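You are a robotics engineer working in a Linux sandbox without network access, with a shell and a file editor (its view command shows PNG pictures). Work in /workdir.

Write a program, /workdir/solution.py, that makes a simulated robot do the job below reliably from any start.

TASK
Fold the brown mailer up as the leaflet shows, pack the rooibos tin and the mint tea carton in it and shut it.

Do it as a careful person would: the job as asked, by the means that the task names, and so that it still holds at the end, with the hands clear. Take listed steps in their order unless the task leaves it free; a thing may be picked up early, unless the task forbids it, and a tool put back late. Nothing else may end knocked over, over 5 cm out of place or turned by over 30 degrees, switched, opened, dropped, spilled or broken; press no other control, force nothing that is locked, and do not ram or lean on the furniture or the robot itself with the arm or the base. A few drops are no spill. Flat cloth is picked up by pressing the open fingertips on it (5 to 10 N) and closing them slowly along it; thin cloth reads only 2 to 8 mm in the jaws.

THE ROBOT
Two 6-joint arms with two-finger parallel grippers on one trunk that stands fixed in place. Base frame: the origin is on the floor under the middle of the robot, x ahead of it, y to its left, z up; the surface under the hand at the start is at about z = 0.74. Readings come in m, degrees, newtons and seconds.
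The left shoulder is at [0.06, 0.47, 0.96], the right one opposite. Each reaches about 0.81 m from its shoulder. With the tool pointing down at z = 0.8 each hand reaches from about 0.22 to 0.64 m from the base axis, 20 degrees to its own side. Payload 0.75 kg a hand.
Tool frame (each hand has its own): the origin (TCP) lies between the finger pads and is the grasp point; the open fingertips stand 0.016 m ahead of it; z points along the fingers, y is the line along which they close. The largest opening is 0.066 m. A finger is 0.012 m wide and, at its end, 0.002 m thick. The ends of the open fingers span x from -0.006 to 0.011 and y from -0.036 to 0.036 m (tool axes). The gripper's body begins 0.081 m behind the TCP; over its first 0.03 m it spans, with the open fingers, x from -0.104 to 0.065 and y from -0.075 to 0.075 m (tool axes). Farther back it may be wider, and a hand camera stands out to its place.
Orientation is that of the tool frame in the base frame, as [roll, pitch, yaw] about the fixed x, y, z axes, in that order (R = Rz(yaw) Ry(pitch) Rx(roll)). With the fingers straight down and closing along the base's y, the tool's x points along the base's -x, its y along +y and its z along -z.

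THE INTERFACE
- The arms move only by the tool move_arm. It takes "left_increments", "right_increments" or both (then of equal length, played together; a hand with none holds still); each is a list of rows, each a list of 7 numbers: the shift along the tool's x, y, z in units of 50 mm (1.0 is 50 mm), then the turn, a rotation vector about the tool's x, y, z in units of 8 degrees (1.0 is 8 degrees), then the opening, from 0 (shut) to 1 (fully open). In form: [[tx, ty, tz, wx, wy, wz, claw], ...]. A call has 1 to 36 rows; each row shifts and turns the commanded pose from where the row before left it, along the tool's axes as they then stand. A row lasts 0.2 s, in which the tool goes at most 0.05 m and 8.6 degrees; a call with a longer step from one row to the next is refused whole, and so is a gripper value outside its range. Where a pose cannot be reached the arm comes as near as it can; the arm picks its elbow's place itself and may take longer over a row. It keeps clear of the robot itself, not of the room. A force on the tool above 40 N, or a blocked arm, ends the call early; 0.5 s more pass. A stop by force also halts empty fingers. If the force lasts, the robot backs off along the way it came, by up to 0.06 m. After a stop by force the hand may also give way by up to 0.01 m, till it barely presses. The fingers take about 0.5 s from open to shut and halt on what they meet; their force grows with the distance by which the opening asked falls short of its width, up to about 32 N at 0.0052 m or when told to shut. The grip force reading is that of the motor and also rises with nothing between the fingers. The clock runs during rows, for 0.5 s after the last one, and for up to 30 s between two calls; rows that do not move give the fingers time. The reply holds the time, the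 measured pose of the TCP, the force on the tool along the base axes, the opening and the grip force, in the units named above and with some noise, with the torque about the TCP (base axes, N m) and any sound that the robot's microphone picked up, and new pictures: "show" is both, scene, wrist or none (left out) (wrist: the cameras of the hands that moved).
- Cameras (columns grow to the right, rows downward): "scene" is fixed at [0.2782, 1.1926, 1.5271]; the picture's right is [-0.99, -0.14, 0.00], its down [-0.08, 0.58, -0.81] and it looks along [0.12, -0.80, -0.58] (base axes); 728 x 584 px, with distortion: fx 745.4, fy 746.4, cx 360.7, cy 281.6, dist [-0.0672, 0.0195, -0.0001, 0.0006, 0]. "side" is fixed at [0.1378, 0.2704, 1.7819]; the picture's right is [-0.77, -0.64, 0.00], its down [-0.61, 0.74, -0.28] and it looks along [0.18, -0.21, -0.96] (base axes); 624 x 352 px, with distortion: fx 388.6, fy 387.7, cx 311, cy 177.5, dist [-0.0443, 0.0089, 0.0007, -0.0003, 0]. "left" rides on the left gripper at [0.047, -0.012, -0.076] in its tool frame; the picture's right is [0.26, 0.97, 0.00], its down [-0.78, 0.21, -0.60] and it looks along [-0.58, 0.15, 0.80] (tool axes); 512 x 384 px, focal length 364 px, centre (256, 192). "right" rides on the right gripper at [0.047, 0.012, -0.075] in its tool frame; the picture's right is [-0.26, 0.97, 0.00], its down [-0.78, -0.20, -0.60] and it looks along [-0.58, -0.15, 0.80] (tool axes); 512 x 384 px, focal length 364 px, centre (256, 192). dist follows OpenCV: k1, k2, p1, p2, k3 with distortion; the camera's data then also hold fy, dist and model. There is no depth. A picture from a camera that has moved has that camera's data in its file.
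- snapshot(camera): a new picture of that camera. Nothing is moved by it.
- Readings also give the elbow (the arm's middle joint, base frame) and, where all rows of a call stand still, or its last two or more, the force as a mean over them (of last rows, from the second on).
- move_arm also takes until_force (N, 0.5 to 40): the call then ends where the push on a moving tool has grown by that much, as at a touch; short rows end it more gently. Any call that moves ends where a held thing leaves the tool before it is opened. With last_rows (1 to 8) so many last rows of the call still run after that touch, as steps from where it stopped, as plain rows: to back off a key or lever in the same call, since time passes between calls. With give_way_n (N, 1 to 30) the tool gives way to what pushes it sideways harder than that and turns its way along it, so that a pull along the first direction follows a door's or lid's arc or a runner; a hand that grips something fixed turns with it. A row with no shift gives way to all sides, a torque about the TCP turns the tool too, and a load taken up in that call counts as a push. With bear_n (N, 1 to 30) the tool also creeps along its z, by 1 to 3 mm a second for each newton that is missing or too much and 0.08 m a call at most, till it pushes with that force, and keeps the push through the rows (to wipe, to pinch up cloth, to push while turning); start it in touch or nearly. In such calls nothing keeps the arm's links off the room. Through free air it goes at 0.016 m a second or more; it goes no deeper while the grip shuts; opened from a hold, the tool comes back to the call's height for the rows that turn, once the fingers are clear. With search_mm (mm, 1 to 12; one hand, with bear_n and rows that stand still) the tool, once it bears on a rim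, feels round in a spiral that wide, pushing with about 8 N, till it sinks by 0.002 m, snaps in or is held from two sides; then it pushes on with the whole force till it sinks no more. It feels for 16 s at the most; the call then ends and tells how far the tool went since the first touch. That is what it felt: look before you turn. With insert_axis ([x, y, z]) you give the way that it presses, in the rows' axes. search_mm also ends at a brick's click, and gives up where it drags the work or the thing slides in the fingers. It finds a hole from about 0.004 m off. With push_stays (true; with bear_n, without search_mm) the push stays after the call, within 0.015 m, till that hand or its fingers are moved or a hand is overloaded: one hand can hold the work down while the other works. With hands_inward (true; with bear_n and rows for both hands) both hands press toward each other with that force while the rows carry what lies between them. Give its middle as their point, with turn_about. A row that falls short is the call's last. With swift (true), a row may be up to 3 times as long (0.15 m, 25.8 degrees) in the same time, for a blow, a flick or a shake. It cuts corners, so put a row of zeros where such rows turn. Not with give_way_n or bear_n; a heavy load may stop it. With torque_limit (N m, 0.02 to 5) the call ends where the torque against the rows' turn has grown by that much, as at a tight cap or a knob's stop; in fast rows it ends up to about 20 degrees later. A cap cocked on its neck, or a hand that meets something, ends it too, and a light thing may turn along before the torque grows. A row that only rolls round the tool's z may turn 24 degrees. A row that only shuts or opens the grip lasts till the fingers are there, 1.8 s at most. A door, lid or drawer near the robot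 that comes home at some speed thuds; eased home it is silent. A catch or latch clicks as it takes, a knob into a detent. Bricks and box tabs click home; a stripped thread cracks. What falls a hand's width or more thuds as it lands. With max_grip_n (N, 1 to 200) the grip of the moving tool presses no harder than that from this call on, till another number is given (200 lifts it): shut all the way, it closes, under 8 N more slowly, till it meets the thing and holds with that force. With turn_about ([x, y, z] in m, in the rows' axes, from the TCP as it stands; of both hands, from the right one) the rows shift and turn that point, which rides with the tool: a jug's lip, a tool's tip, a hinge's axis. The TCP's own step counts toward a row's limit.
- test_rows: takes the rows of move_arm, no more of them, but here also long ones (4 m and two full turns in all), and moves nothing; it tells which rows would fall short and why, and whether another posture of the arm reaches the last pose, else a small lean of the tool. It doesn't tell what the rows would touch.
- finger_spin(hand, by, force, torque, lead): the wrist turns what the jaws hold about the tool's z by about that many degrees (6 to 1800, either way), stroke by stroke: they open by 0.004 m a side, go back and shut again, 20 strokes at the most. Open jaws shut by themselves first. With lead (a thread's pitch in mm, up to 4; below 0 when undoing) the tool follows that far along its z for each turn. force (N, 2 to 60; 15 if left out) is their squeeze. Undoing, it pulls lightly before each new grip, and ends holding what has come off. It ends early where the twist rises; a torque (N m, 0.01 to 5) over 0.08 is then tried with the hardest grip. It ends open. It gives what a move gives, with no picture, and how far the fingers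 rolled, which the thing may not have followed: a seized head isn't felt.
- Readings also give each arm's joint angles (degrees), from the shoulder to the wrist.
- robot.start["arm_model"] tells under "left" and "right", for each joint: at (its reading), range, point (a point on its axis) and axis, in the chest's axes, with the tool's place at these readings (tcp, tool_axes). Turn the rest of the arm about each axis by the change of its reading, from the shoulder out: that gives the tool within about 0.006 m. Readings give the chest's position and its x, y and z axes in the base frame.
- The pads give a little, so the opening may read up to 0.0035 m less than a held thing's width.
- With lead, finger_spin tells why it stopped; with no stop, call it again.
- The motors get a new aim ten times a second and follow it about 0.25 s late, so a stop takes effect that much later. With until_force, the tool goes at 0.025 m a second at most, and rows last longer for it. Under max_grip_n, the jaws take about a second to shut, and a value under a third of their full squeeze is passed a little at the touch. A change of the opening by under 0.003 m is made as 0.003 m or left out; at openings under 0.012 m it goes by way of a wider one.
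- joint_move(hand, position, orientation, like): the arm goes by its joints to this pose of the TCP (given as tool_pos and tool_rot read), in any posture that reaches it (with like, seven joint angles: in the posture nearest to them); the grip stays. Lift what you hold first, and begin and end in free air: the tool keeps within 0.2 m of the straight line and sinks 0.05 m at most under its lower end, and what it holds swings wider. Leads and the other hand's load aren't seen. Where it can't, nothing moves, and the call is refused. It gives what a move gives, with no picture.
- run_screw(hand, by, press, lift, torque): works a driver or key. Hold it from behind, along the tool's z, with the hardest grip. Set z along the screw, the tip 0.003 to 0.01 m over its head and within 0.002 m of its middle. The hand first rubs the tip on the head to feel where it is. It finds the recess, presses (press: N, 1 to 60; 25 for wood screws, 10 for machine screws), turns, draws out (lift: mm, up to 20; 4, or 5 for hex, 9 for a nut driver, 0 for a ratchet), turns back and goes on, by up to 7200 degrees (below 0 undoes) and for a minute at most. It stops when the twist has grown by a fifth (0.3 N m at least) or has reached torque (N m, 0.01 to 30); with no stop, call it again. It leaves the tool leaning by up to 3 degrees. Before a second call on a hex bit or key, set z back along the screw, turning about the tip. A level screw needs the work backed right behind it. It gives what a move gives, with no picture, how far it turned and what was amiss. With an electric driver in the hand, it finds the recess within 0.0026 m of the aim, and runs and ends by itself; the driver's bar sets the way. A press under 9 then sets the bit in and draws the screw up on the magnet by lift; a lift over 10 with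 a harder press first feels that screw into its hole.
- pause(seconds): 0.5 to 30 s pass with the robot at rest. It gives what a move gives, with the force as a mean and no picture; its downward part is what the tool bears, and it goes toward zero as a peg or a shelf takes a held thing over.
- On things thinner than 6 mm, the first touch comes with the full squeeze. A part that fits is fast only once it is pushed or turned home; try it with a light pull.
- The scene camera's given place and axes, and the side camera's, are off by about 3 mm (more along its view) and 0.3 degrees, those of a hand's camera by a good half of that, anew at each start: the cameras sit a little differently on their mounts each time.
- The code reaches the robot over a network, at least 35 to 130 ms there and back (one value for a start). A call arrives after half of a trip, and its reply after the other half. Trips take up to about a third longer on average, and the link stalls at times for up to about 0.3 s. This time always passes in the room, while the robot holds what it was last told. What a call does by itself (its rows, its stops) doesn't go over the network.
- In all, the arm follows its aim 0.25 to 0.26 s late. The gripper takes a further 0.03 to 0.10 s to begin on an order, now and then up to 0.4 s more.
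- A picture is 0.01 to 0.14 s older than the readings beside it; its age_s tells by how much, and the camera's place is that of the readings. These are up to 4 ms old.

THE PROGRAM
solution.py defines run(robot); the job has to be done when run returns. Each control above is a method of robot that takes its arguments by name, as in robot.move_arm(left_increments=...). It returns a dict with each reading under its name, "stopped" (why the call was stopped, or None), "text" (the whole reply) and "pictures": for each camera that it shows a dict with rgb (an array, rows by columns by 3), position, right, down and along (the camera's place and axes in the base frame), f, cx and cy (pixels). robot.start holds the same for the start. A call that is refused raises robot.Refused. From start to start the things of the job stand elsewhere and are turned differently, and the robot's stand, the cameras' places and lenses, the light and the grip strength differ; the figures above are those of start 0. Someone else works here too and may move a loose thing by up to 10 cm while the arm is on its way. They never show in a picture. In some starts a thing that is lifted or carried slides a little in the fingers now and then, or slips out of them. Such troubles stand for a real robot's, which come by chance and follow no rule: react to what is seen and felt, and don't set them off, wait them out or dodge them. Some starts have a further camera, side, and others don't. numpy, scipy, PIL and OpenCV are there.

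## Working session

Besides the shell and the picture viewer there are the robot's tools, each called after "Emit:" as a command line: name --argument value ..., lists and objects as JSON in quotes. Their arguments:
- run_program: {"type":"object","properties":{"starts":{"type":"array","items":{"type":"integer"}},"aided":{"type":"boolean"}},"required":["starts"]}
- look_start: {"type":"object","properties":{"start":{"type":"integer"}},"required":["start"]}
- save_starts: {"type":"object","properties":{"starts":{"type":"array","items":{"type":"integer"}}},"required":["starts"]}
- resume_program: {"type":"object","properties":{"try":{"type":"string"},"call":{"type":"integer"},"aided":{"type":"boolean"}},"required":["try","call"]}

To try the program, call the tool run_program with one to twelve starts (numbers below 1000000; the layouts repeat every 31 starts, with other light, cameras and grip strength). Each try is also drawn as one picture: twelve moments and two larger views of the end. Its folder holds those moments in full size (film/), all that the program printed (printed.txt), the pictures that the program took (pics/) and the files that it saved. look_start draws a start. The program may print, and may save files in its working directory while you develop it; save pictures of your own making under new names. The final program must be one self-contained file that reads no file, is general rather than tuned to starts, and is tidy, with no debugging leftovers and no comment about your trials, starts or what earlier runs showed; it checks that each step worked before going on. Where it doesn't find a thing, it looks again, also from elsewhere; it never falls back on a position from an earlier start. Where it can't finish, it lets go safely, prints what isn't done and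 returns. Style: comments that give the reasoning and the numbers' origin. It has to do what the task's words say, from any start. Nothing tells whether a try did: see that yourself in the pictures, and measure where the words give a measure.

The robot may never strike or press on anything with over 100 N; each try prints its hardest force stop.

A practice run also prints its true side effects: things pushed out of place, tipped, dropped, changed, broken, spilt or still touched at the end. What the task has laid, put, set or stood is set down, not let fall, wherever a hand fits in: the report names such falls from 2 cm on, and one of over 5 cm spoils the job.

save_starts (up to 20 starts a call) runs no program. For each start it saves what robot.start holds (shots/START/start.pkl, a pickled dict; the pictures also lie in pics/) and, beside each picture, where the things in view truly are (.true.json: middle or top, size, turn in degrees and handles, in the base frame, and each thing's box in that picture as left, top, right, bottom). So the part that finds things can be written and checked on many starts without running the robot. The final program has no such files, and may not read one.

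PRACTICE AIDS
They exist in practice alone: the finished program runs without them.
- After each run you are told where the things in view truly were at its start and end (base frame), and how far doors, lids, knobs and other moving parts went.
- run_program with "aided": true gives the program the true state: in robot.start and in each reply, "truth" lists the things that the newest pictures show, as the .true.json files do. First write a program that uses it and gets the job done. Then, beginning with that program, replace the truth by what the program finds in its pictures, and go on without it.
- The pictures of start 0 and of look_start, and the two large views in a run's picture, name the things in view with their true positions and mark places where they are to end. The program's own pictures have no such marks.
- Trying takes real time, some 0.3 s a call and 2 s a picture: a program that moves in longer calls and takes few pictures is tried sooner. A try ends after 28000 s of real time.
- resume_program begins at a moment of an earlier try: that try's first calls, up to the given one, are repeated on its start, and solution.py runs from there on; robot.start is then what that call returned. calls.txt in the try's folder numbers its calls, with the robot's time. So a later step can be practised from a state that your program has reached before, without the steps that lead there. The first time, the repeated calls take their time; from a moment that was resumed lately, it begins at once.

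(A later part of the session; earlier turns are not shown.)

Emit:
run_program --starts '[172,173,174,175,176,177,178,179,180,181,182,183]'

```text
start 172: the program ran to its end; ended at 886 s after 349 calls; force stops 0; side effects: none; picture: runs/110_start172/film.png
truly, at the start (base frame, m): brown mailer middle [0.361, -0.008, 0.741], turned -57.0 degrees; rooibos tin middle [0.352, 0.271, 0.749], turned 124.0 degrees; brown mailer inside top [0.364, -0.006, 0.743], turned -57.0 degrees; mint tea carton middle [0.422, -0.3, 0.749], turned -146.0 degrees; brown mailer left back ear middle [0.369, 0.14, 0.741], turned to 0.0 degrees (shut 90.0, open 0.0); brown mailer left outer wall middle [0.29, 0.101, 0.741], turned to -0.0 degrees (shut 90.0, open 0.0); brown mailer left wall top middle [0.271, 0.131, 0.741], turned to 0.0 degrees (shut 90.0, open 0.0); brown mailer left inner wall middle [0.253, 0.16, 0.741], turned to 0.0 degrees (shut 90.0, open 0.0); brown mailer right front ear middle [0.352, -0.156, 0.741], turned to -0.0 degrees (shut 90.0, open 0.0); brown mailer back wall middle [0.435, 0.04, 0.741], turned to -0.0 degrees (shut 90.0, open 0.0); brown mailer left front ear middle [0.223, 0.046, 0.741], turned to -0.0 degrees (shut 90.0, open 0.0); brown mailer left lid wing middle [0.448, 0.179, 0.741], turned to 0.0 degrees (shut 90.0, open 0.0); brown mailer front wall middle [0.287, -0.055, 0.741], turned to 0.0 degrees (shut 90.0, open 0.0); brown mailer right outer wall middle [0.431, -0.117, 0.741], turned to -0.0 degrees (shut 90.0, open 0.0); brown mailer right wall top middle [0.45, -0.147, 0.741], turned to 0.0 degrees (shut 90.0, open 0.0); brown mailer lid middle [0.507, 0.086, 0.741], turned to -0.0 degrees (shut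 90.0, open 0.0)
truly, at the end (base frame, m): brown mailer middle [0.376, 0.004, 0.741], turned -90.0 degrees; rooibos tin middle [0.386, 0.043, 0.752], turned -1.0 degrees; brown mailer inside top [0.38, 0.004, 0.743], turned -90.0 degrees; mint tea carton middle [0.384, -0.032, 0.752], turned -1.0 degrees; brown mailer left wall top middle [0.377, 0.099, 0.805], turned to 88.5 degrees (shut 90.0, open 0.0); brown mailer right wall top middle [0.375, -0.091, 0.805], turned to 81.1 degrees (shut 90.0, open 0.0); brown mailer left outer wall middle [0.377, 0.103, 0.773], turned to 89.6 degrees (shut 90.0, open 0.0); brown mailer right outer wall middle [0.375, -0.095, 0.773], turned to 89.6 degrees (shut 90.0, open 0.0); brown mailer left inner wall middle [0.377, 0.095, 0.774], turned to 90.9 degrees (shut 90.0, open 0.0); brown mailer left back ear middle [0.408, 0.099, 0.771], turned to 89.5 degrees (shut 90.0, open 0.0); brown mailer left front ear middle [0.345, 0.099, 0.772], turned to 89.6 degrees (shut 90.0, open 0.0); brown mailer right back ear middle [0.406, -0.091, 0.771], turned to 89.5 degrees (shut 90.0, open 0.0); brown mailer right inner wall middle [0.375, -0.087, 0.775], turned to 98.2 degrees (shut 90.0, open 0.0); brown mailer left lid wing middle [0.378, 0.088, 0.779], turned to 97.2 degrees (shut 90.0, open 0.0); brown mailer right front ear middle [0.344, -0.091, 0.772], turned to 89.5 degrees (shut 90.0, open 0.0); brown mailer right lid wing middle [0.377, -0.08, 0.779], turned to 98.1 degrees (shut 90.0, open 0.0)
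truly, parts that move: brown mailer left back ear turns from 90 (shut) to 0 (open) degrees: 0 at the start, -27.7 to 172 on the way, 89.5 at the end; brown mailer left outer wall turns from 90 (shut) to 0 (open) degrees: -0 at the start, -0.1 to 90.6 on the way, 89.6 at the end; brown mailer left wall top turns from 90 (shut) to 0 (open) degrees: 0 at the start, -0.1 to 97.2 on the way, 88.5 at the end; brown mailer left inner wall turns from 90 (shut) to 0 (open) degrees: 0 at the start, 0 to 107.2 on the way, 90.9 at the end; brown mailer right front ear turns from 90 (shut) to 0 (open) degrees: -0 at the start, -41.4 to 172 on the way, 89.5 at the end; brown mailer back wall turns from 90 (shut) to 0 (open) degrees: -0 at the start, -0.1 to 147.6 on the way, 90.9 at the end; brown mailer left front ear turns from 90 (shut) to 0 (open) degrees: -0 at the start, -41.4 to 172 on the way, 89.6 at the end; brown mailer left lid wing turns from 90 (shut) to 0 (open) degrees: 0 at the start, -17.3 to 172 on the way, 97.2 at the end
done: the mailer is folded, packed and shut

start 173: the program ran to its end; ended at 886 s after 343 calls; force stops 0; side effects: none; picture: runs/110_start173/film.png
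truly, at the start (base frame, m): brown mailer middle [0.304, -0.007, 0.741], turned -88.0 degrees; rooibos tin middle [0.378, 0.309, 0.749], turned -57.0 degrees; brown mailer inside top [0.308, -0.007, 0.743], turned -88.0 degrees; mint tea carton middle [0.396, -0.294, 0.749], turned 32.0 degrees; brown mailer left back ear middle [0.386, 0.117, 0.741], turned to 0.0 degrees (shut 90.0, open 0.0); brown mailer left lid wing middle [0.475, 0.11, 0.741], turned to 0.0 degrees (shut 90.0, open 0.0); brown mailer left outer wall middle [0.299, 0.123, 0.741], turned to -0.0 degrees (shut 90.0, open 0.0); brown mailer left wall top middle [0.298, 0.158, 0.741], turned to 0.0 degrees (shut 90.0, open 0.0); brown mailer left inner wall middle [0.296, 0.192, 0.741], turned to 0.0 degrees (shut 90.0, open 0.0); brown mailer back wall middle [0.392, -0.003, 0.741], turned to -0.0 degrees (shut 90.0, open 0.0); brown mailer lid middle [0.479, 0.0, 0.741], turned to -0.0 degrees (shut 90.0, open 0.0); brown mailer left front ear middle [0.213, 0.11, 0.741], turned to -0.0 degrees (shut 90.0, open 0.0); brown mailer tuck flap middle [0.561, 0.004, 0.741], turned to -0.0 degrees (shut 90.0, open 0.0); brown mailer front wall middle [0.217, -0.01, 0.741], turned to 0.0 degrees (shut 90.0, open 0.0); leaflet middle [0.698, 0.112, 0.873], turned -80.0 degrees; brown mailer right front ear middle [0.223, -0.13, 0.741], turned to -0.0 degrees (shut 90.0, open 0.0)
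truly, at the end (base frame, m): brown mailer middle [0.371, -0.006, 0.741], turned -91.0 degrees; rooibos tin middle [0.382, 0.031, 0.752], turned 179.0 degrees; brown mailer inside top [0.375, -0.006, 0.743], turned -91.0 degrees; mint tea carton middle [0.378, -0.043, 0.752], turned 180.0 degrees; brown mailer right wall top middle [0.369, -0.101, 0.805], turned to 80.8 degrees (shut 90.0, open 0.0); brown mailer left wall top middle [0.373, 0.089, 0.805], turned to 82.0 degrees (shut 90.0, open 0.0); brown mailer right outer wall middle [0.369, -0.104, 0.773], turned to 89.6 degrees (shut 90.0, open 0.0); brown mailer right back ear middle [0.4, -0.102, 0.771], turned to 89.5 degrees (shut 90.0, open 0.0); brown mailer right inner wall middle [0.369, -0.097, 0.775], turned to 98.4 degrees (shut 90.0, open 0.0); brown mailer left outer wall middle [0.373, 0.093, 0.773], turned to 89.6 degrees (shut 90.0, open 0.0); brown mailer right front ear middle [0.337, -0.1, 0.772], turned to 89.5 degrees (shut 90.0, open 0.0); brown mailer right lid wing middle [0.371, -0.089, 0.779], turned to 98.3 degrees (shut 90.0, open 0.0); brown mailer left front ear middle [0.342, 0.09, 0.772], turned to 89.5 degrees (shut 90.0, open 0.0); brown mailer left inner wall middle [0.373, 0.086, 0.774], turned to 97.3 degrees (shut 90.0, open 0.0); brown mailer left back ear middle [0.404, 0.089, 0.771], turned to 89.5 degrees (shut 90.0, open 0.0); brown mailer left lid wing middle [0.374, 0.078, 0.779], turned to 98.0 degrees (shut 90.0, open 0.0)
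truly, parts that move: brown mailer left back ear turns from 90 (shut) to 0 (open) degrees: 0 at the start, -28.5 to 172 on the way, 89.5 at the end; brown mailer left lid wing turns from 90 (shut) to 0 (open) degrees: 0 at the start, -17.3 to 172 on the way, 98 at the end; brown mailer left outer wall turns from 90 (shut) to 0 (open) degrees: -0 at the start, -0.1 to 90.6 on the way, 89.6 at the end; brown mailer left wall top turns from 90 (shut) to 0 (open) degrees: 0 at the start, -0.1 to 98.4 on the way, 82 at the end; brown mailer left inner wall turns from 90 (shut) to 0 (open) degrees: 0 at the start, 0 to 109.5 on the way, 97.3 at the end; brown mailer back wall turns from 90 (shut) to 0 (open) degrees: -0 at the start, -0.1 to 148.4 on the way, 90.9 at the end; brown mailer lid turns from 90 (shut) to 0 (open) degrees: -0 at the start, -5.9 to 91.5 on the way, 91.5 at the end; brown mailer left front ear turns from 90 (shut) to 0 (open) degrees: -0 at the start, -41.8 to 172 on the way, 89.5 at the end
done: the mailer is folded, packed and shut

start 174: the program ran to its end; ended at 915 s after 357 calls; force stops 0; side effects: none; picture: runs/110_start174/film.png
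truly, at the start (base frame, m): brown mailer middle [0.344, -0.124, 0.741], turned -110.0 degrees; rooibos tin middle [0.31, 0.145, 0.749], turned -112.0 degrees; brown mailer inside top [0.348, -0.125, 0.743], turned -110.0 degrees; mint tea carton middle [0.455, -0.421, 0.749], turned -29.0 degrees; brown mailer right inner wall middle [0.276, -0.311, 0.741], turned to 0.0 degrees (shut 90.0, open 0.0); brown mailer right wall top middle [0.288, -0.279, 0.741], turned to 0.0 degrees (shut 90.0, open 0.0); brown mailer right back ear middle [0.385, -0.266, 0.741], turned to 0.0 degrees (shut 90.0, open 0.0); brown mailer right outer wall middle [0.3, -0.246, 0.741], turned to -0.0 degrees (shut 90.0, open 0.0); brown mailer right lid wing middle [0.471, -0.287, 0.741], turned to 0.0 degrees (shut 90.0, open 0.0); brown mailer left front ear middle [0.303, 0.018, 0.741], turned to -0.0 degrees (shut 90.0, open 0.0); brown mailer right front ear middle [0.222, -0.207, 0.741], turned to -0.0 degrees (shut 90.0, open 0.0); thick post middle [0.355, -0.648, 0.808], turned -90.0 degrees; brown mailer left outer wall middle [0.388, -0.002, 0.741], turned to -0.0 degrees (shut 90.0, open 0.0); brown mailer left wall top middle [0.4, 0.031, 0.741], turned to 0.0 degrees (shut 90.0, open 0.0); brown mailer left inner wall middle [0.412, 0.063, 0.741], turned to 0.0 degrees (shut 90.0, open 0.0); thin post middle [0.299, -0.648, 0.8], turned -90.0 degrees
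truly, at the end (base frame, m): brown mailer middle [0.381, 0.004, 0.741], turned -89.0 degrees; rooibos tin middle [0.383, 0.037, 0.752], turned 1.0 degrees; brown mailer inside top [0.385, 0.004, 0.743], turned -89.0 degrees; mint tea carton middle [0.388, -0.032, 0.752], turned 1.0 degrees; brown mailer left wall top middle [0.379, 0.099, 0.805], turned to 80.5 degrees (shut 90.0, open 0.0); brown mailer right wall top middle [0.382, -0.091, 0.806], turned to 72.8 degrees (shut 90.0, open 0.0); brown mailer left outer wall middle [0.379, 0.102, 0.773], turned to 89.6 degrees (shut 90.0, open 0.0); brown mailer left inner wall middle [0.379, 0.095, 0.775], turned to 98.7 degrees (shut 90.0, open 0.0); brown mailer left back ear middle [0.411, 0.1, 0.772], turned to 89.5 degrees (shut 90.0, open 0.0); brown mailer right outer wall middle [0.382, -0.094, 0.773], turned to 89.8 degrees (shut 90.0, open 0.0); brown mailer left front ear middle [0.347, 0.099, 0.772], turned to 89.5 degrees (shut 90.0, open 0.0); brown mailer left lid wing middle [0.382, 0.088, 0.779], turned to 98.5 degrees (shut 90.0, open 0.0); brown mailer right inner wall middle [0.382, -0.087, 0.776], turned to 106.2 degrees (shut 90.0, open 0.0); brown mailer right front ear middle [0.349, -0.092, 0.772], turned to 89.5 degrees (shut 90.0, open 0.0); brown mailer right back ear middle [0.413, -0.091, 0.772], turned to 89.5 degrees (shut 90.0, open 0.0); brown mailer right lid wing middle [0.384, -0.08, 0.779], turned to 98.1 degrees (shut 90.0, open 0.0)
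truly, parts that move: brown mailer right inner wall turns from 90 (shut) to 0 (open) degrees: 0 at the start, 0 to 112.1 on the way, 106.2 at the end; brown mailer right wall top turns from 90 (shut) to 0 (open) degrees: 0 at the start, -1.3 to 77.2 on the way, 72.8 at the end; brown mailer right back ear turns from 90 (shut) to 0 (open) degrees: 0 at the start, -11.9 to 138.4 on the way, 89.5 at the end; brown mailer right outer wall turns from 90 (shut) to 0 (open) degrees: -0 at the start, -0.1 to 91.1 on the way, 89.8 at the end; brown mailer right lid wing turns from 90 (shut) to 0 (open) degrees: 0 at the start, -0.2 to 172 on the way, 98.1 at the end; brown mailer left front ear turns from 90 (shut) to 0 (open) degrees: -0 at the start, -42.7 to 172 on the way, 89.5 at the end; brown mailer right front ear turns from 90 (shut) to 0 (open) degrees: -0 at the start, -42.7 to 172 on the way, 89.5 at the end; brown mailer left outer wall turns from 90 (shut) to 0 (open) degrees: -0 at the start, -0 to 90.8 on the way, 89.6 at the end
trouble: the tabs have not clicked
done: the mailer is folded, packed and shut

start 175: the program ran to its end; ended at 872 s after 333 calls; force stops 0; side effects: none; picture: runs/110_start175/film.png
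truly, at the start (base frame, m): brown mailer middle [0.354, 0.12, 0.741], turned -69.0 degrees; rooibos tin middle [0.437, 0.438, 0.749], turned 22.0 degrees; brown mailer inside top [0.358, 0.122, 0.743], turned -69.0 degrees; mint tea carton middle [0.393, -0.224, 0.749], turned 28.0 degrees; brown mailer right front ear middle [0.316, -0.023, 0.741], turned to -0.0 degrees (shut 90.0, open 0.0); brown mailer right outer wall middle [0.401, -0.001, 0.741], turned to -0.0 degrees (shut 90.0, open 0.0); brown mailer right wall top middle [0.413, -0.034, 0.741], turned to 0.0 degrees (shut 90.0, open 0.0); brown mailer right inner wall middle [0.425, -0.066, 0.741], turned to 0.0 degrees (shut 90.0, open 0.0); brown mailer left back ear middle [0.393, 0.263, 0.741], turned to 0.0 degrees (shut 90.0, open 0.0); brown mailer left lid wing middle [0.478, 0.285, 0.741], turned to 0.0 degrees (shut 90.0, open 0.0); brown mailer left inner wall middle [0.283, 0.306, 0.741], turned to 0.0 degrees (shut 90.0, open 0.0); brown mailer right back ear middle [0.478, 0.039, 0.741], turned to 0.0 degrees (shut 90.0, open 0.0); brown mailer front wall middle [0.272, 0.089, 0.741], turned to 0.0 degrees (shut 90.0, open 0.0); brown mailer left wall top middle [0.296, 0.274, 0.741], turned to 0.0 degrees (shut 90.0, open 0.0); brown mailer left outer wall middle [0.308, 0.242, 0.741], turned to -0.0 degrees (shut 90.0, open 0.0); brown mailer back wall middle [0.437, 0.152, 0.741], turned to -0.0 degrees (shut 90.0, open 0.0)
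truly, at the end (base frame, m): brown mailer middle [0.38, 0.006, 0.741], turned -91.0 degrees; rooibos tin middle [0.387, 0.04, 0.752], turned 179.0 degrees; brown mailer inside top [0.384, 0.006, 0.743], turned -91.0 degrees; mint tea carton middle [0.385, -0.031, 0.752], turned 180.0 degrees; brown mailer left wall top middle [0.381, 0.102, 0.805], turned to 80.5 degrees (shut 90.0, open 0.0); brown mailer right wall top middle [0.378, -0.089, 0.805], turned to 80.6 degrees (shut 90.0, open 0.0); brown mailer left outer wall middle [0.381, 0.105, 0.773], turned to 89.6 degrees (shut 90.0, open 0.0); brown mailer left inner wall middle [0.381, 0.098, 0.775], turned to 98.8 degrees (shut 90.0, open 0.0); brown mailer left front ear middle [0.35, 0.102, 0.772], turned to 89.5 degrees (shut 90.0, open 0.0); brown mailer left back ear middle [0.412, 0.101, 0.771], turned to 89.5 degrees (shut 90.0, open 0.0); brown mailer right outer wall middle [0.378, -0.092, 0.773], turned to 89.6 degrees (shut 90.0, open 0.0); brown mailer left lid wing middle [0.382, 0.092, 0.779], turned to 93.3 degrees (shut 90.0, open 0.0); brown mailer right back ear middle [0.409, -0.089, 0.771], turned to 89.5 degrees (shut 90.0, open 0.0); brown mailer right inner wall middle [0.378, -0.085, 0.775], turned to 98.7 degrees (shut 90.0, open 0.0); brown mailer right front ear middle [0.346, -0.088, 0.772], turned to 89.5 degrees (shut 90.0, open 0.0); brown mailer right lid wing middle [0.379, -0.077, 0.779], turned to 98.1 degrees (shut 90.0, open 0.0)
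truly, parts that move: brown mailer right front ear turns from 90 (shut) to 0 (open) degrees: -0 at the start, -37 to 172 on the way, 89.5 at the end; brown mailer right outer wall turns from 90 (shut) to 0 (open) degrees: -0 at the start, -0 to 90.8 on the way, 89.6 at the end; brown mailer right wall top turns from 90 (shut) to 0 (open) degrees: 0 at the start, -0.1 to 98 on the way, 80.6 at the end; brown mailer right inner wall turns from 90 (shut) to 0 (open) degrees: 0 at the start, -0.1 to 110.4 on the way, 98.7 at the end; brown mailer left back ear turns from 90 (shut) to 0 (open) degrees: 0 at the start, -27.8 to 172 on the way, 89.5 at the end; brown mailer left lid wing turns from 90 (shut) to 0 (open) degrees: 0 at the start, -15.8 to 164.4 on the way, 93.3 at the end; brown mailer left inner wall turns from 90 (shut) to 0 (open) degrees: 0 at the start, -0.1 to 104.1 on the way, 98.8 at the end; brown mailer right back ear turns from 90 (shut) to 0 (open) degrees: 0 at the start, -13.5 to 172 on the way, 89.5 at the end
done: the mailer is folded, packed and shut

start 176: the program ran to its end; ended at 865 s after 330 calls; force stops 0; side effects: none; picture: runs/110_start176/film.png
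truly, at the start (base frame, m): brown mailer middle [0.324, -0.055, 0.741], turned -96.0 degrees; rooibos tin middle [0.338, 0.246, 0.749], turned -173.0 degrees; brown mailer inside top [0.328, -0.055, 0.743], turned -96.0 degrees; mint tea carton middle [0.456, -0.327, 0.749], turned -73.0 degrees; brown mailer right inner wall middle [0.304, -0.253, 0.741], turned to 0.0 degrees (shut 90.0, open 0.0); brown mailer right wall top middle [0.308, -0.219, 0.741], turned to 0.0 degrees (shut 90.0, open 0.0); brown mailer right back ear middle [0.398, -0.183, 0.741], turned to 0.0 degrees (shut 90.0, open 0.0); brown mailer right outer wall middle [0.311, -0.184, 0.741], turned to -0.0 degrees (shut 90.0, open 0.0); brown mailer right lid wing middle [0.487, -0.182, 0.741], turned to 0.0 degrees (shut 90.0, open 0.0); brown mailer right front ear middle [0.226, -0.166, 0.741], turned to -0.0 degrees (shut 90.0, open 0.0); brown mailer back wall middle [0.411, -0.063, 0.741], turned to -0.0 degrees (shut 90.0, open 0.0); brown mailer left front ear middle [0.249, 0.073, 0.741], turned to -0.0 degrees (shut 90.0, open 0.0); brown mailer left outer wall middle [0.336, 0.075, 0.741], turned to -0.0 degrees (shut 90.0, open 0.0); brown mailer left wall top middle [0.34, 0.109, 0.741], turned to 0.0 degrees (shut 90.0, open 0.0); thick post middle [0.305, -0.548, 0.808], turned -90.0 degrees; brown mailer lid middle [0.497, -0.072, 0.741], turned to -0.0 degrees (shut 90.0, open 0.0)
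truly, at the end (base frame, m): brown mailer middle [0.378, 0.005, 0.741], turned -90.0 degrees; rooibos tin middle [0.381, 0.044, 0.752], turned 0.0 degrees; brown mailer inside top [0.382, 0.005, 0.743], turned -90.0 degrees; mint tea carton middle [0.389, -0.029, 0.752], turned -180.0 degrees; brown mailer left wall top middle [0.378, 0.1, 0.805], turned to 81.3 degrees (shut 90.0, open 0.0); brown mailer right wall top middle [0.379, -0.09, 0.805], turned to 79.4 degrees (shut 90.0, open 0.0); brown mailer left outer wall middle [0.378, 0.103, 0.773], turned to 89.6 degrees (shut 90.0, open 0.0); brown mailer right outer wall middle [0.379, -0.094, 0.773], turned to 89.7 degrees (shut 90.0, open 0.0); brown mailer left inner wall middle [0.378, 0.096, 0.775], turned to 97.9 degrees (shut 90.0, open 0.0); brown mailer left back ear middle [0.409, 0.1, 0.771], turned to 89.5 degrees (shut 90.0, open 0.0); brown mailer left front ear middle [0.346, 0.1, 0.772], turned to 89.5 degrees (shut 90.0, open 0.0); brown mailer right inner wall middle [0.379, -0.087, 0.775], turned to 99.8 degrees (shut 90.0, open 0.0); brown mailer right back ear middle [0.41, -0.09, 0.771], turned to 89.5 degrees (shut 90.0, open 0.0); brown mailer left lid wing middle [0.379, 0.091, 0.779], turned to 91.7 degrees (shut 90.0, open 0.0); brown mailer right front ear middle [0.347, -0.09, 0.772], turned to 89.5 degrees (shut 90.0, open 0.0); brown mailer right lid wing middle [0.38, -0.08, 0.779], turned to 95.8 degrees (shut 90.0, open 0.0)
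truly, parts that move: brown mailer right inner wall turns from 90 (shut) to 0 (open) degrees: 0 at the start, -0.1 to 109.2 on the way, 99.8 at the end; brown mailer right wall top turns from 90 (shut) to 0 (open) degrees: 0 at the start, -0.2 to 89.9 on the way, 79.4 at the end; brown mailer right back ear turns from 90 (shut) to 0 (open) degrees: 0 at the start, -13.4 to 165.8 on the way, 89.5 at the end; brown mailer right outer wall turns from 90 (shut) to 0 (open) degrees: -0 at the start, -0.1 to 90.6 on the way, 89.7 at the end; brown mailer right lid wing turns from 90 (shut) to 0 (open) degrees: 0 at the start, -0.2 to 170.1 on the way, 95.8 at the end; brown mailer right front ear turns from 90 (shut) to 0 (open) degrees: -0 at the start, -40.2 to 163.5 on the way, 89.5 at the end; brown mailer back wall turns from 90 (shut) to 0 (open) degrees: -0 at the start, -0.1 to 148 on the way, 90.9 at the end; brown mailer left front ear turns from 90 (shut) to 0 (open) degrees: -0 at the start, -40.2 to 172 on the way, 89.5 at the end
done: the mailer is folded, packed and shut

start 177: the program ran to its end; ended at 871 s after 316 calls; force stops 0; side effects: none; picture: runs/110_start177/film.png
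truly, at the start (base frame, m): brown mailer middle [0.292, -0.039, 0.741], turned -72.0 degrees; rooibos tin middle [0.452, 0.313, 0.749], turned -122.0 degrees; brown mailer inside top [0.295, -0.038, 0.743], turned -72.0 degrees; mint tea carton middle [0.443, -0.437, 0.749], turned 72.0 degrees; brown mailer left back ear middle [0.337, 0.102, 0.741], turned to 0.0 degrees (shut 90.0, open 0.0); brown mailer left outer wall middle [0.252, 0.085, 0.741], turned to -0.0 degrees (shut 90.0, open 0.0); brown mailer left lid wing middle [0.424, 0.12, 0.741], turned to 0.0 degrees (shut 90.0, open 0.0); brown mailer left wall top middle [0.241, 0.118, 0.741], turned to 0.0 degrees (shut 90.0, open 0.0); brown mailer left inner wall middle [0.23, 0.15, 0.741], turned to 0.0 degrees (shut 90.0, open 0.0); brown mailer back wall middle [0.376, -0.012, 0.741], turned to -0.0 degrees (shut 90.0, open 0.0); brown mailer lid middle [0.458, 0.015, 0.741], turned to -0.0 degrees (shut 90.0, open 0.0); brown mailer left front ear middle [0.172, 0.048, 0.741], turned to -0.0 degrees (shut 90.0, open 0.0); brown mailer right inner wall middle [0.353, -0.228, 0.741], turned to 0.0 degrees (shut 90.0, open 0.0); brown mailer front wall middle [0.208, -0.066, 0.741], turned to 0.0 degrees (shut 90.0, open 0.0); brown mailer tuck flap middle [0.536, 0.041, 0.741], turned to -0.0 degrees (shut 90.0, open 0.0); thick post middle [0.305, -0.548, 0.808], turned -90.0 degrees
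truly, at the end (base frame, m): brown mailer middle [0.374, -0.005, 0.741], turned -91.0 degrees; rooibos tin middle [0.378, 0.03, 0.752], turned 179.0 degrees; brown mailer inside top [0.378, -0.005, 0.743], turned -91.0 degrees; mint tea carton middle [0.378, -0.043, 0.752], turned 0.0 degrees; brown mailer right wall top middle [0.371, -0.1, 0.805], turned to 82.1 degrees (shut 90.0, open 0.0); brown mailer left wall top middle [0.376, 0.09, 0.805], turned to 81.9 degrees (shut 90.0, open 0.0); brown mailer right outer wall middle [0.371, -0.103, 0.773], turned to 89.6 degrees (shut 90.0, open 0.0); brown mailer right back ear middle [0.402, -0.101, 0.771], turned to 89.5 degrees (shut 90.0, open 0.0); brown mailer right inner wall middle [0.372, -0.096, 0.774], turned to 97.1 degrees (shut 90.0, open 0.0); brown mailer left outer wall middle [0.376, 0.094, 0.773], turned to 89.6 degrees (shut 90.0, open 0.0); brown mailer right front ear middle [0.34, -0.099, 0.772], turned to 89.5 degrees (shut 90.0, open 0.0); brown mailer right lid wing middle [0.373, -0.088, 0.779], turned to 98.2 degrees (shut 90.0, open 0.0); brown mailer left inner wall middle [0.376, 0.087, 0.774], turned to 97.4 degrees (shut 90.0, open 0.0); brown mailer left front ear middle [0.344, 0.091, 0.772], turned to 89.6 degrees (shut 90.0, open 0.0); brown mailer left back ear middle [0.407, 0.09, 0.771], turned to 89.5 degrees (shut 90.0, open 0.0); brown mailer left lid wing middle [0.377, 0.079, 0.779], turned to 98.1 degrees (shut 90.0, open 0.0)
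truly, parts that move: brown mailer left back ear turns from 90 (shut) to 0 (open) degrees: 0 at the start, -28 to 172 on the way, 89.5 at the end; brown mailer left outer wall turns from 90 (shut) to 0 (open) degrees: -0 at the start, -0 to 90.6 on the way, 89.6 at the end; brown mailer left lid wing turns from 90 (shut) to 0 (open) degrees: 0 at the start, -17.4 to 172 on the way, 98.1 at the end; brown mailer left wall top turns from 90 (shut) to 0 (open) degrees: 0 at the start, -0.1 to 94.9 on the way, 81.9 at the end; brown mailer left inner wall turns from 90 (shut) to 0 (open) degrees: 0 at the start, 0 to 108.7 on the way, 97.4 at the end; brown mailer back wall turns from 90 (shut) to 0 (open) degrees: -0 at the start, -0.1 to 148.3 on the way, 90.9 at the end; brown mailer lid turns from 90 (shut) to 0 (open) degrees: -0 at the start, -6.9 to 91.5 on the way, 91.5 at the end; brown mailer left front ear turns from 90 (shut) to 0 (open) degrees: -0 at the start, -35.4 to 172 on the way, 89.6 at the end
done: the mailer is folded, packed and shut

start 178: the program ran to its end; ended at 907 s after 345 calls; force stops 0; side effects: none; picture: runs/110_start178/film.png
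truly, at the start (base frame, m): brown mailer middle [0.354, 0.008, 0.741], turned -88.0 degrees; rooibos tin middle [0.506, 0.273, 0.749], turned -129.0 degrees; brown mailer inside top [0.358, 0.008, 0.743], turned -88.0 degrees; mint tea carton middle [0.276, -0.292, 0.749], turned -69.0 degrees; brown mailer left outer wall middle [0.351, 0.138, 0.741], turned to -0.0 degrees (shut 90.0, open 0.0); brown mailer left wall top middle [0.35, 0.173, 0.741], turned to 0.0 degrees (shut 90.0, open 0.0); brown mailer left inner wall middle [0.349, 0.207, 0.741], turned to 0.0 degrees (shut 90.0, open 0.0); brown mailer left front ear middle [0.265, 0.126, 0.741], turned to -0.0 degrees (shut 90.0, open 0.0); brown mailer left back ear middle [0.438, 0.131, 0.741], turned to 0.0 degrees (shut 90.0, open 0.0); brown mailer right front ear middle [0.271, -0.114, 0.741], turned to -0.0 degrees (shut 90.0, open 0.0); brown mailer front wall middle [0.267, 0.006, 0.741], turned to 0.0 degrees (shut 90.0, open 0.0); brown mailer right outer wall middle [0.358, -0.122, 0.741], turned to -0.0 degrees (shut 90.0, open 0.0); brown mailer right wall top middle [0.359, -0.156, 0.741], turned to 0.0 degrees (shut 90.0, open 0.0); brown mailer back wall middle [0.443, 0.011, 0.741], turned to -0.0 degrees (shut 90.0, open 0.0); brown mailer right inner wall middle [0.36, -0.191, 0.741], turned to 0.0 degrees (shut 90.0, open 0.0); brown mailer left lid wing middle [0.526, 0.123, 0.741], turned to 0.0 degrees (shut 90.0, open 0.0)
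truly, at the end (base frame, m): brown mailer middle [0.375, -0.001, 0.741], turned -91.0 degrees; rooibos tin middle [0.38, 0.036, 0.752], turned 179.0 degrees; brown mailer inside top [0.379, -0.001, 0.743], turned -91.0 degrees; mint tea carton middle [0.384, -0.036, 0.752], turned 179.0 degrees; brown mailer left wall top middle [0.377, 0.094, 0.805], turned to 89.8 degrees (shut 90.0, open 0.0); brown mailer right wall top middle [0.374, -0.096, 0.805], turned to 81.9 degrees (shut 90.0, open 0.0); brown mailer left outer wall middle [0.377, 0.098, 0.773], turned to 89.6 degrees (shut 90.0, open 0.0); brown mailer right outer wall middle [0.374, -0.099, 0.773], turned to 89.6 degrees (shut 90.0, open 0.0); brown mailer left inner wall middle [0.377, 0.09, 0.774], turned to 89.5 degrees (shut 90.0, open 0.0); brown mailer left back ear middle [0.408, 0.094, 0.771], turned to 89.5 degrees (shut 90.0, open 0.0); brown mailer left front ear middle [0.346, 0.095, 0.772], turned to 89.6 degrees (shut 90.0, open 0.0); brown mailer left lid wing middle [0.378, 0.083, 0.779], turned to 98.2 degrees (shut 90.0, open 0.0); brown mailer right inner wall middle [0.374, -0.092, 0.774], turned to 97.4 degrees (shut 90.0, open 0.0); brown mailer right back ear middle [0.405, -0.097, 0.771], turned to 89.5 degrees (shut 90.0, open 0.0); brown mailer right front ear middle [0.342, -0.095, 0.772], turned to 89.6 degrees (shut 90.0, open 0.0); brown mailer right lid wing middle [0.375, -0.085, 0.779], turned to 98.1 degrees (shut 90.0, open 0.0)
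truly, parts that move: brown mailer left outer wall turns from 90 (shut) to 0 (open) degrees: -0 at the start, -0 to 90.6 on the way, 89.6 at the end; brown mailer left wall top turns from 90 (shut) to 0 (open) degrees: 0 at the start, -0.1 to 98.6 on the way, 89.8 at the end; brown mailer left inner wall turns from 90 (shut) to 0 (open) degrees: 0 at the start, 0 to 107.4 on the way, 89.5 at the end; brown mailer left front ear turns from 90 (shut) to 0 (open) degrees: -0 at the start, -36.4 to 172 on the way, 89.6 at the end; brown mailer left back ear turns from 90 (shut) to 0 (open) degrees: 0 at the start, -24.3 to 172 on the way, 89.5 at the end; brown mailer right front ear turns from 90 (shut) to 0 (open) degrees: -0 at the start, -36.4 to 172 on the way, 89.6 at the end; brown mailer front wall turns from 90 (shut) to 0 (open) degrees: 0 at the start, 0 to 148.9 on the way, 89.3 at the end; brown mailer right outer wall turns from 90 (shut) to 0 (open) degrees: -0 at the start, -0.1 to 91 on the way, 89.6 at the end
done: the mailer is folded, packed and shut

start 179: the program ran to its end; ended at 890 s after 344 calls; force stops 0; side effects: none; picture: runs/110_start179/film.png
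truly, at the start (base frame, m): brown mailer middle [0.327, -0.025, 0.741], turned -120.0 degrees; rooibos tin middle [0.235, 0.39, 0.749], turned -20.0 degrees; brown mailer inside top [0.331, -0.027, 0.743], turned -120.0 degrees; mint tea carton middle [0.335, -0.406, 0.749], turned -157.0 degrees; brown mailer right back ear middle [0.342, -0.172, 0.741], turned to 0.0 degrees (shut 90.0, open 0.0); brown mailer right outer wall middle [0.262, -0.137, 0.741], turned to -0.0 degrees (shut 90.0, open 0.0); brown mailer right wall top middle [0.245, -0.168, 0.741], turned to 0.0 degrees (shut 90.0, open 0.0); brown mailer right inner wall middle [0.227, -0.197, 0.741], turned to 0.0 degrees (shut 90.0, open 0.0); brown mailer right lid wing middle [0.423, -0.208, 0.741], turned to 0.0 degrees (shut 90.0, open 0.0); brown mailer back wall middle [0.403, -0.069, 0.741], turned to -0.0 degrees (shut 90.0, open 0.0); brown mailer left front ear middle [0.312, 0.122, 0.741], turned to -0.0 degrees (shut 90.0, open 0.0); brown mailer right front ear middle [0.192, -0.085, 0.741], turned to -0.0 degrees (shut 90.0, open 0.0); brown mailer left outer wall middle [0.392, 0.088, 0.741], turned to -0.0 degrees (shut 90.0, open 0.0); brown mailer left wall top middle [0.41, 0.118, 0.741], turned to 0.0 degrees (shut 90.0, open 0.0); brown mailer left inner wall middle [0.427, 0.148, 0.741], turned to 0.0 degrees (shut 90.0, open 0.0); brown mailer lid middle [0.478, -0.112, 0.741], turned to -0.0 degrees (shut 90.0, open 0.0)
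truly, at the end (base frame, m): brown mailer middle [0.376, -0.004, 0.741], turned -91.0 degrees; rooibos tin middle [0.384, 0.03, 0.752], turned 179.0 degrees; brown mailer inside top [0.38, -0.004, 0.743], turned -91.0 degrees; mint tea carton middle [0.381, -0.041, 0.752], turned 1.0 degrees; brown mailer right wall top middle [0.374, -0.099, 0.805], turned to 81.8 degrees (shut 90.0, open 0.0); brown mailer left wall top middle [0.378, 0.092, 0.805], turned to 82.2 degrees (shut 90.0, open 0.0); brown mailer right outer wall middle [0.374, -0.102, 0.773], turned to 89.6 degrees (shut 90.0, open 0.0); brown mailer right back ear middle [0.405, -0.099, 0.771], turned to 89.5 degrees (shut 90.0, open 0.0); brown mailer right inner wall middle [0.374, -0.095, 0.774], turned to 97.5 degrees (shut 90.0, open 0.0); brown mailer left outer wall middle [0.378, 0.095, 0.773], turned to 89.6 degrees (shut 90.0, open 0.0); brown mailer right front ear middle [0.342, -0.098, 0.772], turned to 89.5 degrees (shut 90.0, open 0.0); brown mailer right lid wing middle [0.375, -0.088, 0.779], turned to 97.7 degrees (shut 90.0, open 0.0); brown mailer left inner wall middle [0.377, 0.088, 0.774], turned to 97.1 degrees (shut 90.0, open 0.0); brown mailer left front ear middle [0.346, 0.092, 0.772], turned to 89.5 degrees (shut 90.0, open 0.0); brown mailer left back ear middle [0.409, 0.091, 0.771], turned to 89.5 degrees (shut 90.0, open 0.0); brown mailer left lid wing middle [0.379, 0.08, 0.779], turned to 98.7 degrees (shut 90.0, open 0.0)
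truly, parts that move: brown mailer right back ear turns from 90 (shut) to 0 (open) degrees: 0 at the start, -13.4 to 172 on the way, 89.5 at the end; brown mailer right outer wall turns from 90 (shut) to 0 (open) degrees: -0 at the start, -0.1 to 90.8 on the way, 89.6 at the end; brown mailer right wall top turns from 90 (shut) to 0 (open) degrees: 0 at the start, -1.2 to 98.3 on the way, 81.8 at the end; brown mailer right inner wall turns from 90 (shut) to 0 (open) degrees: 0 at the start, -0.1 to 109.9 on the way, 97.5 at the end; brown mailer right lid wing turns from 90 (shut) to 0 (open) degrees: 0 at the start, -0.2 to 172 on the way, 97.7 at the end; brown mailer back wall turns from 90 (shut) to 0 (open) degrees: -0 at the start, -0.1 to 147.4 on the way, 90.9 at the end; brown mailer left front ear turns from 90 (shut) to 0 (open) degrees: -0 at the start, -44.9 to 172 on the way, 89.5 at the end; brown mailer right front ear turns from 90 (shut) to 0 (open) degrees: -0 at the start, -44.9 to 172 on the way, 89.5 at the end
done: the mailer is folded, packed and shut

start 180: the program ran to its end; ended at 942 s after 361 calls; force stops 1, the hardest at 40 N; side effects: none; picture: runs/110_start180/film.png
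truly, at the start (base frame, m): brown mailer middle [0.325, 0.105, 0.741], turned -108.0 degrees; rooibos tin middle [0.403, 0.47, 0.749], turned -167.0 degrees; brown mailer inside top [0.329, 0.104, 0.743], turned -108.0 degrees; mint tea carton middle [0.332, -0.321, 0.749], turned 45.0 degrees; brown mailer right outer wall middle [0.284, -0.018, 0.741], turned to -0.0 degrees (shut 90.0, open 0.0); brown mailer right wall top middle [0.273, -0.052, 0.741], turned to 0.0 degrees (shut 90.0, open 0.0); brown mailer right inner wall middle [0.262, -0.084, 0.741], turned to 0.0 degrees (shut 90.0, open 0.0); brown mailer right back ear middle [0.369, -0.036, 0.741], turned to 0.0 degrees (shut 90.0, open 0.0); brown mailer left inner wall middle [0.387, 0.294, 0.741], turned to 0.0 degrees (shut 90.0, open 0.0); brown mailer right front ear middle [0.205, 0.018, 0.741], turned to -0.0 degrees (shut 90.0, open 0.0); brown mailer left wall top middle [0.377, 0.261, 0.741], turned to 0.0 degrees (shut 90.0, open 0.0); brown mailer back wall middle [0.408, 0.077, 0.741], turned to -0.0 degrees (shut 90.0, open 0.0); brown mailer left outer wall middle [0.366, 0.228, 0.741], turned to -0.0 degrees (shut 90.0, open 0.0); brown mailer right lid wing middle [0.456, -0.055, 0.741], turned to 0.0 degrees (shut 90.0, open 0.0); brown mailer front wall middle [0.241, 0.133, 0.741], turned to 0.0 degrees (shut 90.0, open 0.0); brown mailer left back ear middle [0.445, 0.192, 0.741], turned to 0.0 degrees (shut 90.0, open 0.0)
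truly, at the end (base frame, m): brown mailer middle [0.371, 0.013, 0.741], turned -91.0 degrees; rooibos tin middle [0.373, 0.047, 0.752], turned -1.0 degrees; brown mailer inside top [0.375, 0.013, 0.743], turned -91.0 degrees; mint tea carton middle [0.373, -0.028, 0.752], turned -179.0 degrees; brown mailer left wall top middle [0.373, 0.108, 0.805], turned to 81.6 degrees (shut 90.0, open 0.0); brown mailer right wall top middle [0.37, -0.082, 0.805], turned to 81.2 degrees (shut 90.0, open 0.0); brown mailer left outer wall middle [0.373, 0.111, 0.773], turned to 89.6 degrees (shut 90.0, open 0.0); brown mailer right outer wall middle [0.37, -0.086, 0.773], turned to 89.6 degrees (shut 90.0, open 0.0); brown mailer left front ear middle [0.341, 0.108, 0.772], turned to 89.5 degrees (shut 90.0, open 0.0); brown mailer left inner wall middle [0.373, 0.104, 0.775], turned to 97.7 degrees (shut 90.0, open 0.0); brown mailer right inner wall middle [0.37, -0.078, 0.775], turned to 98.1 degrees (shut 90.0, open 0.0); brown mailer right back ear middle [0.401, -0.083, 0.771], turned to 89.5 degrees (shut 90.0, open 0.0); brown mailer left back ear middle [0.404, 0.108, 0.771], turned to 89.5 degrees (shut 90.0, open 0.0); brown mailer left lid wing middle [0.374, 0.097, 0.779], turned to 97.5 degrees (shut 90.0, open 0.0); brown mailer right lid wing middle [0.371, -0.071, 0.779], turned to 98.2 degrees (shut 90.0, open 0.0); thick post middle [0.355, -0.448, 0.808], turned -90.0 degrees
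truly, parts that move: brown mailer right outer wall turns from 90 (shut) to 0 (open) degrees: -0 at the start, -0 to 90.7 on the way, 89.6 at the end; brown mailer right wall top turns from 90 (shut) to 0 (open) degrees: 0 at the start, -1.5 to 97 on the way, 81.2 at the end; brown mailer right inner wall turns from 90 (shut) to 0 (open) degrees: 0 at the start, -0.1 to 109.4 on the way, 98.1 at the end; brown mailer right back ear turns from 90 (shut) to 0 (open) degrees: 0 at the start, -13.4 to 172 on the way, 89.5 at the end; brown mailer left inner wall turns from 90 (shut) to 0 (open) degrees: 0 at the start, -0.1 to 107.9 on the way, 97.7 at the end; brown mailer right front ear turns from 90 (shut) to 0 (open) degrees: -0 at the start, -46.7 to 172 on the way, 89.5 at the end; brown mailer left wall top turns from 90 (shut) to 0 (open) degrees: 0 at the start, -0.1 to 97.2 on the way, 81.6 at the end; brown mailer back wall turns from 90 (shut) to 0 (open) degrees: -0 at the start, -0.1 to 147.6 on the way, 90.9 at the end
not done, with all that follows it: shut the lid (it has not held after five tries)

start 181: the program ran to its end; ended at 879 s after 329 calls; force stops 0; side effects: none; picture: runs/110_start181/film.png
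truly, at the start (base frame, m): brown mailer middle [0.36, -0.132, 0.741], turned -98.0 degrees; rooibos tin middle [0.296, 0.188, 0.749], turned 3.0 degrees; brown mailer inside top [0.364, -0.132, 0.743], turned -98.0 degrees; mint tea carton middle [0.542, -0.437, 0.749], turned -166.0 degrees; brown mailer right inner wall middle [0.332, -0.329, 0.741], turned to 0.0 degrees (shut 90.0, open 0.0); brown mailer right wall top middle [0.337, -0.295, 0.741], turned to 0.0 degrees (shut 90.0, open 0.0); brown mailer right back ear middle [0.429, -0.263, 0.741], turned to 0.0 degrees (shut 90.0, open 0.0); brown mailer left front ear middle [0.291, -0.001, 0.741], turned to -0.0 degrees (shut 90.0, open 0.0); brown mailer right outer wall middle [0.341, -0.26, 0.741], turned to -0.0 degrees (shut 90.0, open 0.0); brown mailer right lid wing middle [0.517, -0.265, 0.741], turned to 0.0 degrees (shut 90.0, open 0.0); brown mailer left outer wall middle [0.378, -0.003, 0.741], turned to -0.0 degrees (shut 90.0, open 0.0); brown mailer left wall top middle [0.383, 0.032, 0.741], turned to 0.0 degrees (shut 90.0, open 0.0); brown mailer left inner wall middle [0.387, 0.066, 0.741], turned to 0.0 degrees (shut 90.0, open 0.0); brown mailer front wall middle [0.273, -0.119, 0.741], turned to 0.0 degrees (shut 90.0, open 0.0); brown mailer right front ear middle [0.257, -0.238, 0.741], turned to -0.0 degrees (shut 90.0, open 0.0); brown mailer left back ear middle [0.462, -0.025, 0.741], turned to 0.0 degrees (shut 90.0, open 0.0)
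truly, at the end (base frame, m): brown mailer middle [0.374, 0.002, 0.741], turned -90.0 degrees; rooibos tin middle [0.379, 0.036, 0.752], turned -180.0 degrees; brown mailer inside top [0.378, 0.002, 0.743], turned -90.0 degrees; mint tea carton middle [0.38, -0.035, 0.752], turned 1.0 degrees; brown mailer left wall top middle [0.373, 0.097, 0.805], turned to 81.7 degrees (shut 90.0, open 0.0); brown mailer right wall top middle [0.374, -0.093, 0.805], turned to 81.6 degrees (shut 90.0, open 0.0); brown mailer left outer wall middle [0.373, 0.101, 0.773], turned to 89.6 degrees (shut 90.0, open 0.0); brown mailer right outer wall middle [0.374, -0.096, 0.773], turned to 89.6 degrees (shut 90.0, open 0.0); brown mailer left back ear middle [0.404, 0.097, 0.771], turned to 89.5 degrees (shut 90.0, open 0.0); brown mailer left inner wall middle [0.373, 0.093, 0.774], turned to 97.5 degrees (shut 90.0, open 0.0); brown mailer left front ear middle [0.341, 0.097, 0.772], turned to 89.5 degrees (shut 90.0, open 0.0); brown mailer left lid wing middle [0.374, 0.086, 0.779], turned to 96.9 degrees (shut 90.0, open 0.0); brown mailer right inner wall middle [0.374, -0.089, 0.775], turned to 97.7 degrees (shut 90.0, open 0.0); brown mailer right back ear middle [0.405, -0.093, 0.771], turned to 89.5 degrees (shut 90.0, open 0.0); brown mailer right front ear middle [0.342, -0.093, 0.772], turned to 89.5 degrees (shut 90.0, open 0.0); brown mailer right lid wing middle [0.375, -0.082, 0.779], turned to 98.2 degrees (shut 90.0, open 0.0)
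truly, parts that move: brown mailer right inner wall turns from 90 (shut) to 0 (open) degrees: 0 at the start, -0.1 to 109.1 on the way, 97.7 at the end; brown mailer right wall top turns from 90 (shut) to 0 (open) degrees: 0 at the start, -0.1 to 98.2 on the way, 81.6 at the end; brown mailer right back ear turns from 90 (shut) to 0 (open) degrees: 0 at the start, -11.8 to 172 on the way, 89.5 at the end; brown mailer left front ear turns from 90 (shut) to 0 (open) degrees: -0 at the start, -32.9 to 172 on the way, 89.5 at the end; brown mailer right outer wall turns from 90 (shut) to 0 (open) degrees: -0 at the start, -0.1 to 90.8 on the way, 89.6 at the end; brown mailer right lid wing turns from 90 (shut) to 0 (open) degrees: 0 at the start, 0 to 172 on the way, 98.2 at the end; brown mailer left outer wall turns from 90 (shut) to 0 (open) degrees: -0 at the start, -0 to 90.6 on the way, 89.6 at the end; brown mailer left wall top turns from 90 (shut) to 0 (open) degrees: 0 at the start, -0.1 to 98.1 on the way, 81.7 at the end
done: the mailer is folded, packed and shut

start 182: the program ran to its end; ended at 928 s after 354 calls; force stops 0; side effects: none; picture: runs/110_start182/film.png
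truly, at the start (base frame, m): brown mailer middle [0.271, 0.002, 0.741], turned -65.0 degrees; rooibos tin middle [0.294, 0.313, 0.749], turned 172.0 degrees; brown mailer inside top [0.275, 0.004, 0.743], turned -65.0 degrees; mint tea carton middle [0.477, -0.262, 0.749], turned -79.0 degrees; brown mailer right inner wall middle [0.357, -0.178, 0.741], turned to 0.0 degrees (shut 90.0, open 0.0); brown mailer right wall top middle [0.342, -0.147, 0.741], turned to 0.0 degrees (shut 90.0, open 0.0); brown mailer right outer wall middle [0.327, -0.115, 0.741], turned to -0.0 degrees (shut 90.0, open 0.0); brown mailer right back ear middle [0.401, -0.069, 0.741], turned to 0.0 degrees (shut 90.0, open 0.0); brown mailer left lid wing middle [0.382, 0.177, 0.741], turned to 0.0 degrees (shut 90.0, open 0.0); brown mailer right front ear middle [0.244, -0.144, 0.741], turned to -0.0 degrees (shut 90.0, open 0.0); brown mailer left back ear middle [0.298, 0.148, 0.741], turned to 0.0 degrees (shut 90.0, open 0.0); brown mailer lid middle [0.429, 0.077, 0.741], turned to -0.0 degrees (shut 90.0, open 0.0); brown mailer right lid wing middle [0.476, -0.023, 0.741], turned to 0.0 degrees (shut 90.0, open 0.0); brown mailer left wall top middle [0.2, 0.151, 0.741], turned to 0.0 degrees (shut 90.0, open 0.0); brown mailer left outer wall middle [0.215, 0.119, 0.741], turned to -0.0 degrees (shut 90.0, open 0.0); brown mailer back wall middle [0.351, 0.04, 0.741], turned to -0.0 degrees (shut 90.0, open 0.0)
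truly, at the end (base frame, m): brown mailer middle [0.374, 0.005, 0.741], turned -90.0 degrees; rooibos tin middle [0.383, 0.04, 0.752], turned 0.0 degrees; brown mailer inside top [0.378, 0.005, 0.743], turned -90.0 degrees; brown mailer left wall top middle [0.374, 0.1, 0.805], turned to 81.7 degrees (shut 90.0, open 0.0); brown mailer right wall top middle [0.373, -0.091, 0.805], turned to 79.1 degrees (shut 90.0, open 0.0); brown mailer left outer wall middle [0.374, 0.103, 0.773], turned to 89.6 degrees (shut 90.0, open 0.0); brown mailer right outer wall middle [0.373, -0.094, 0.773], turned to 89.7 degrees (shut 90.0, open 0.0); brown mailer left inner wall middle [0.374, 0.096, 0.775], turned to 97.6 degrees (shut 90.0, open 0.0); brown mailer left back ear middle [0.405, 0.1, 0.771], turned to 89.5 degrees (shut 90.0, open 0.0); brown mailer right inner wall middle [0.373, -0.087, 0.775], turned to 100.2 degrees (shut 90.0, open 0.0); brown mailer right front ear middle [0.342, -0.091, 0.772], turned to 89.5 degrees (shut 90.0, open 0.0); brown mailer right back ear middle [0.404, -0.091, 0.771], turned to 89.5 degrees (shut 90.0, open 0.0); brown mailer left lid wing middle [0.375, 0.088, 0.779], turned to 98.5 degrees (shut 90.0, open 0.0); brown mailer right lid wing middle [0.375, -0.079, 0.779], turned to 98.3 degrees (shut 90.0, open 0.0); brown mailer lid middle [0.374, 0.005, 0.802], turned to 91.5 degrees (shut 90.0, open 0.0); brown mailer tuck flap middle [0.32, 0.005, 0.772], turned to 88.1 degrees (shut 90.0, open 0.0)
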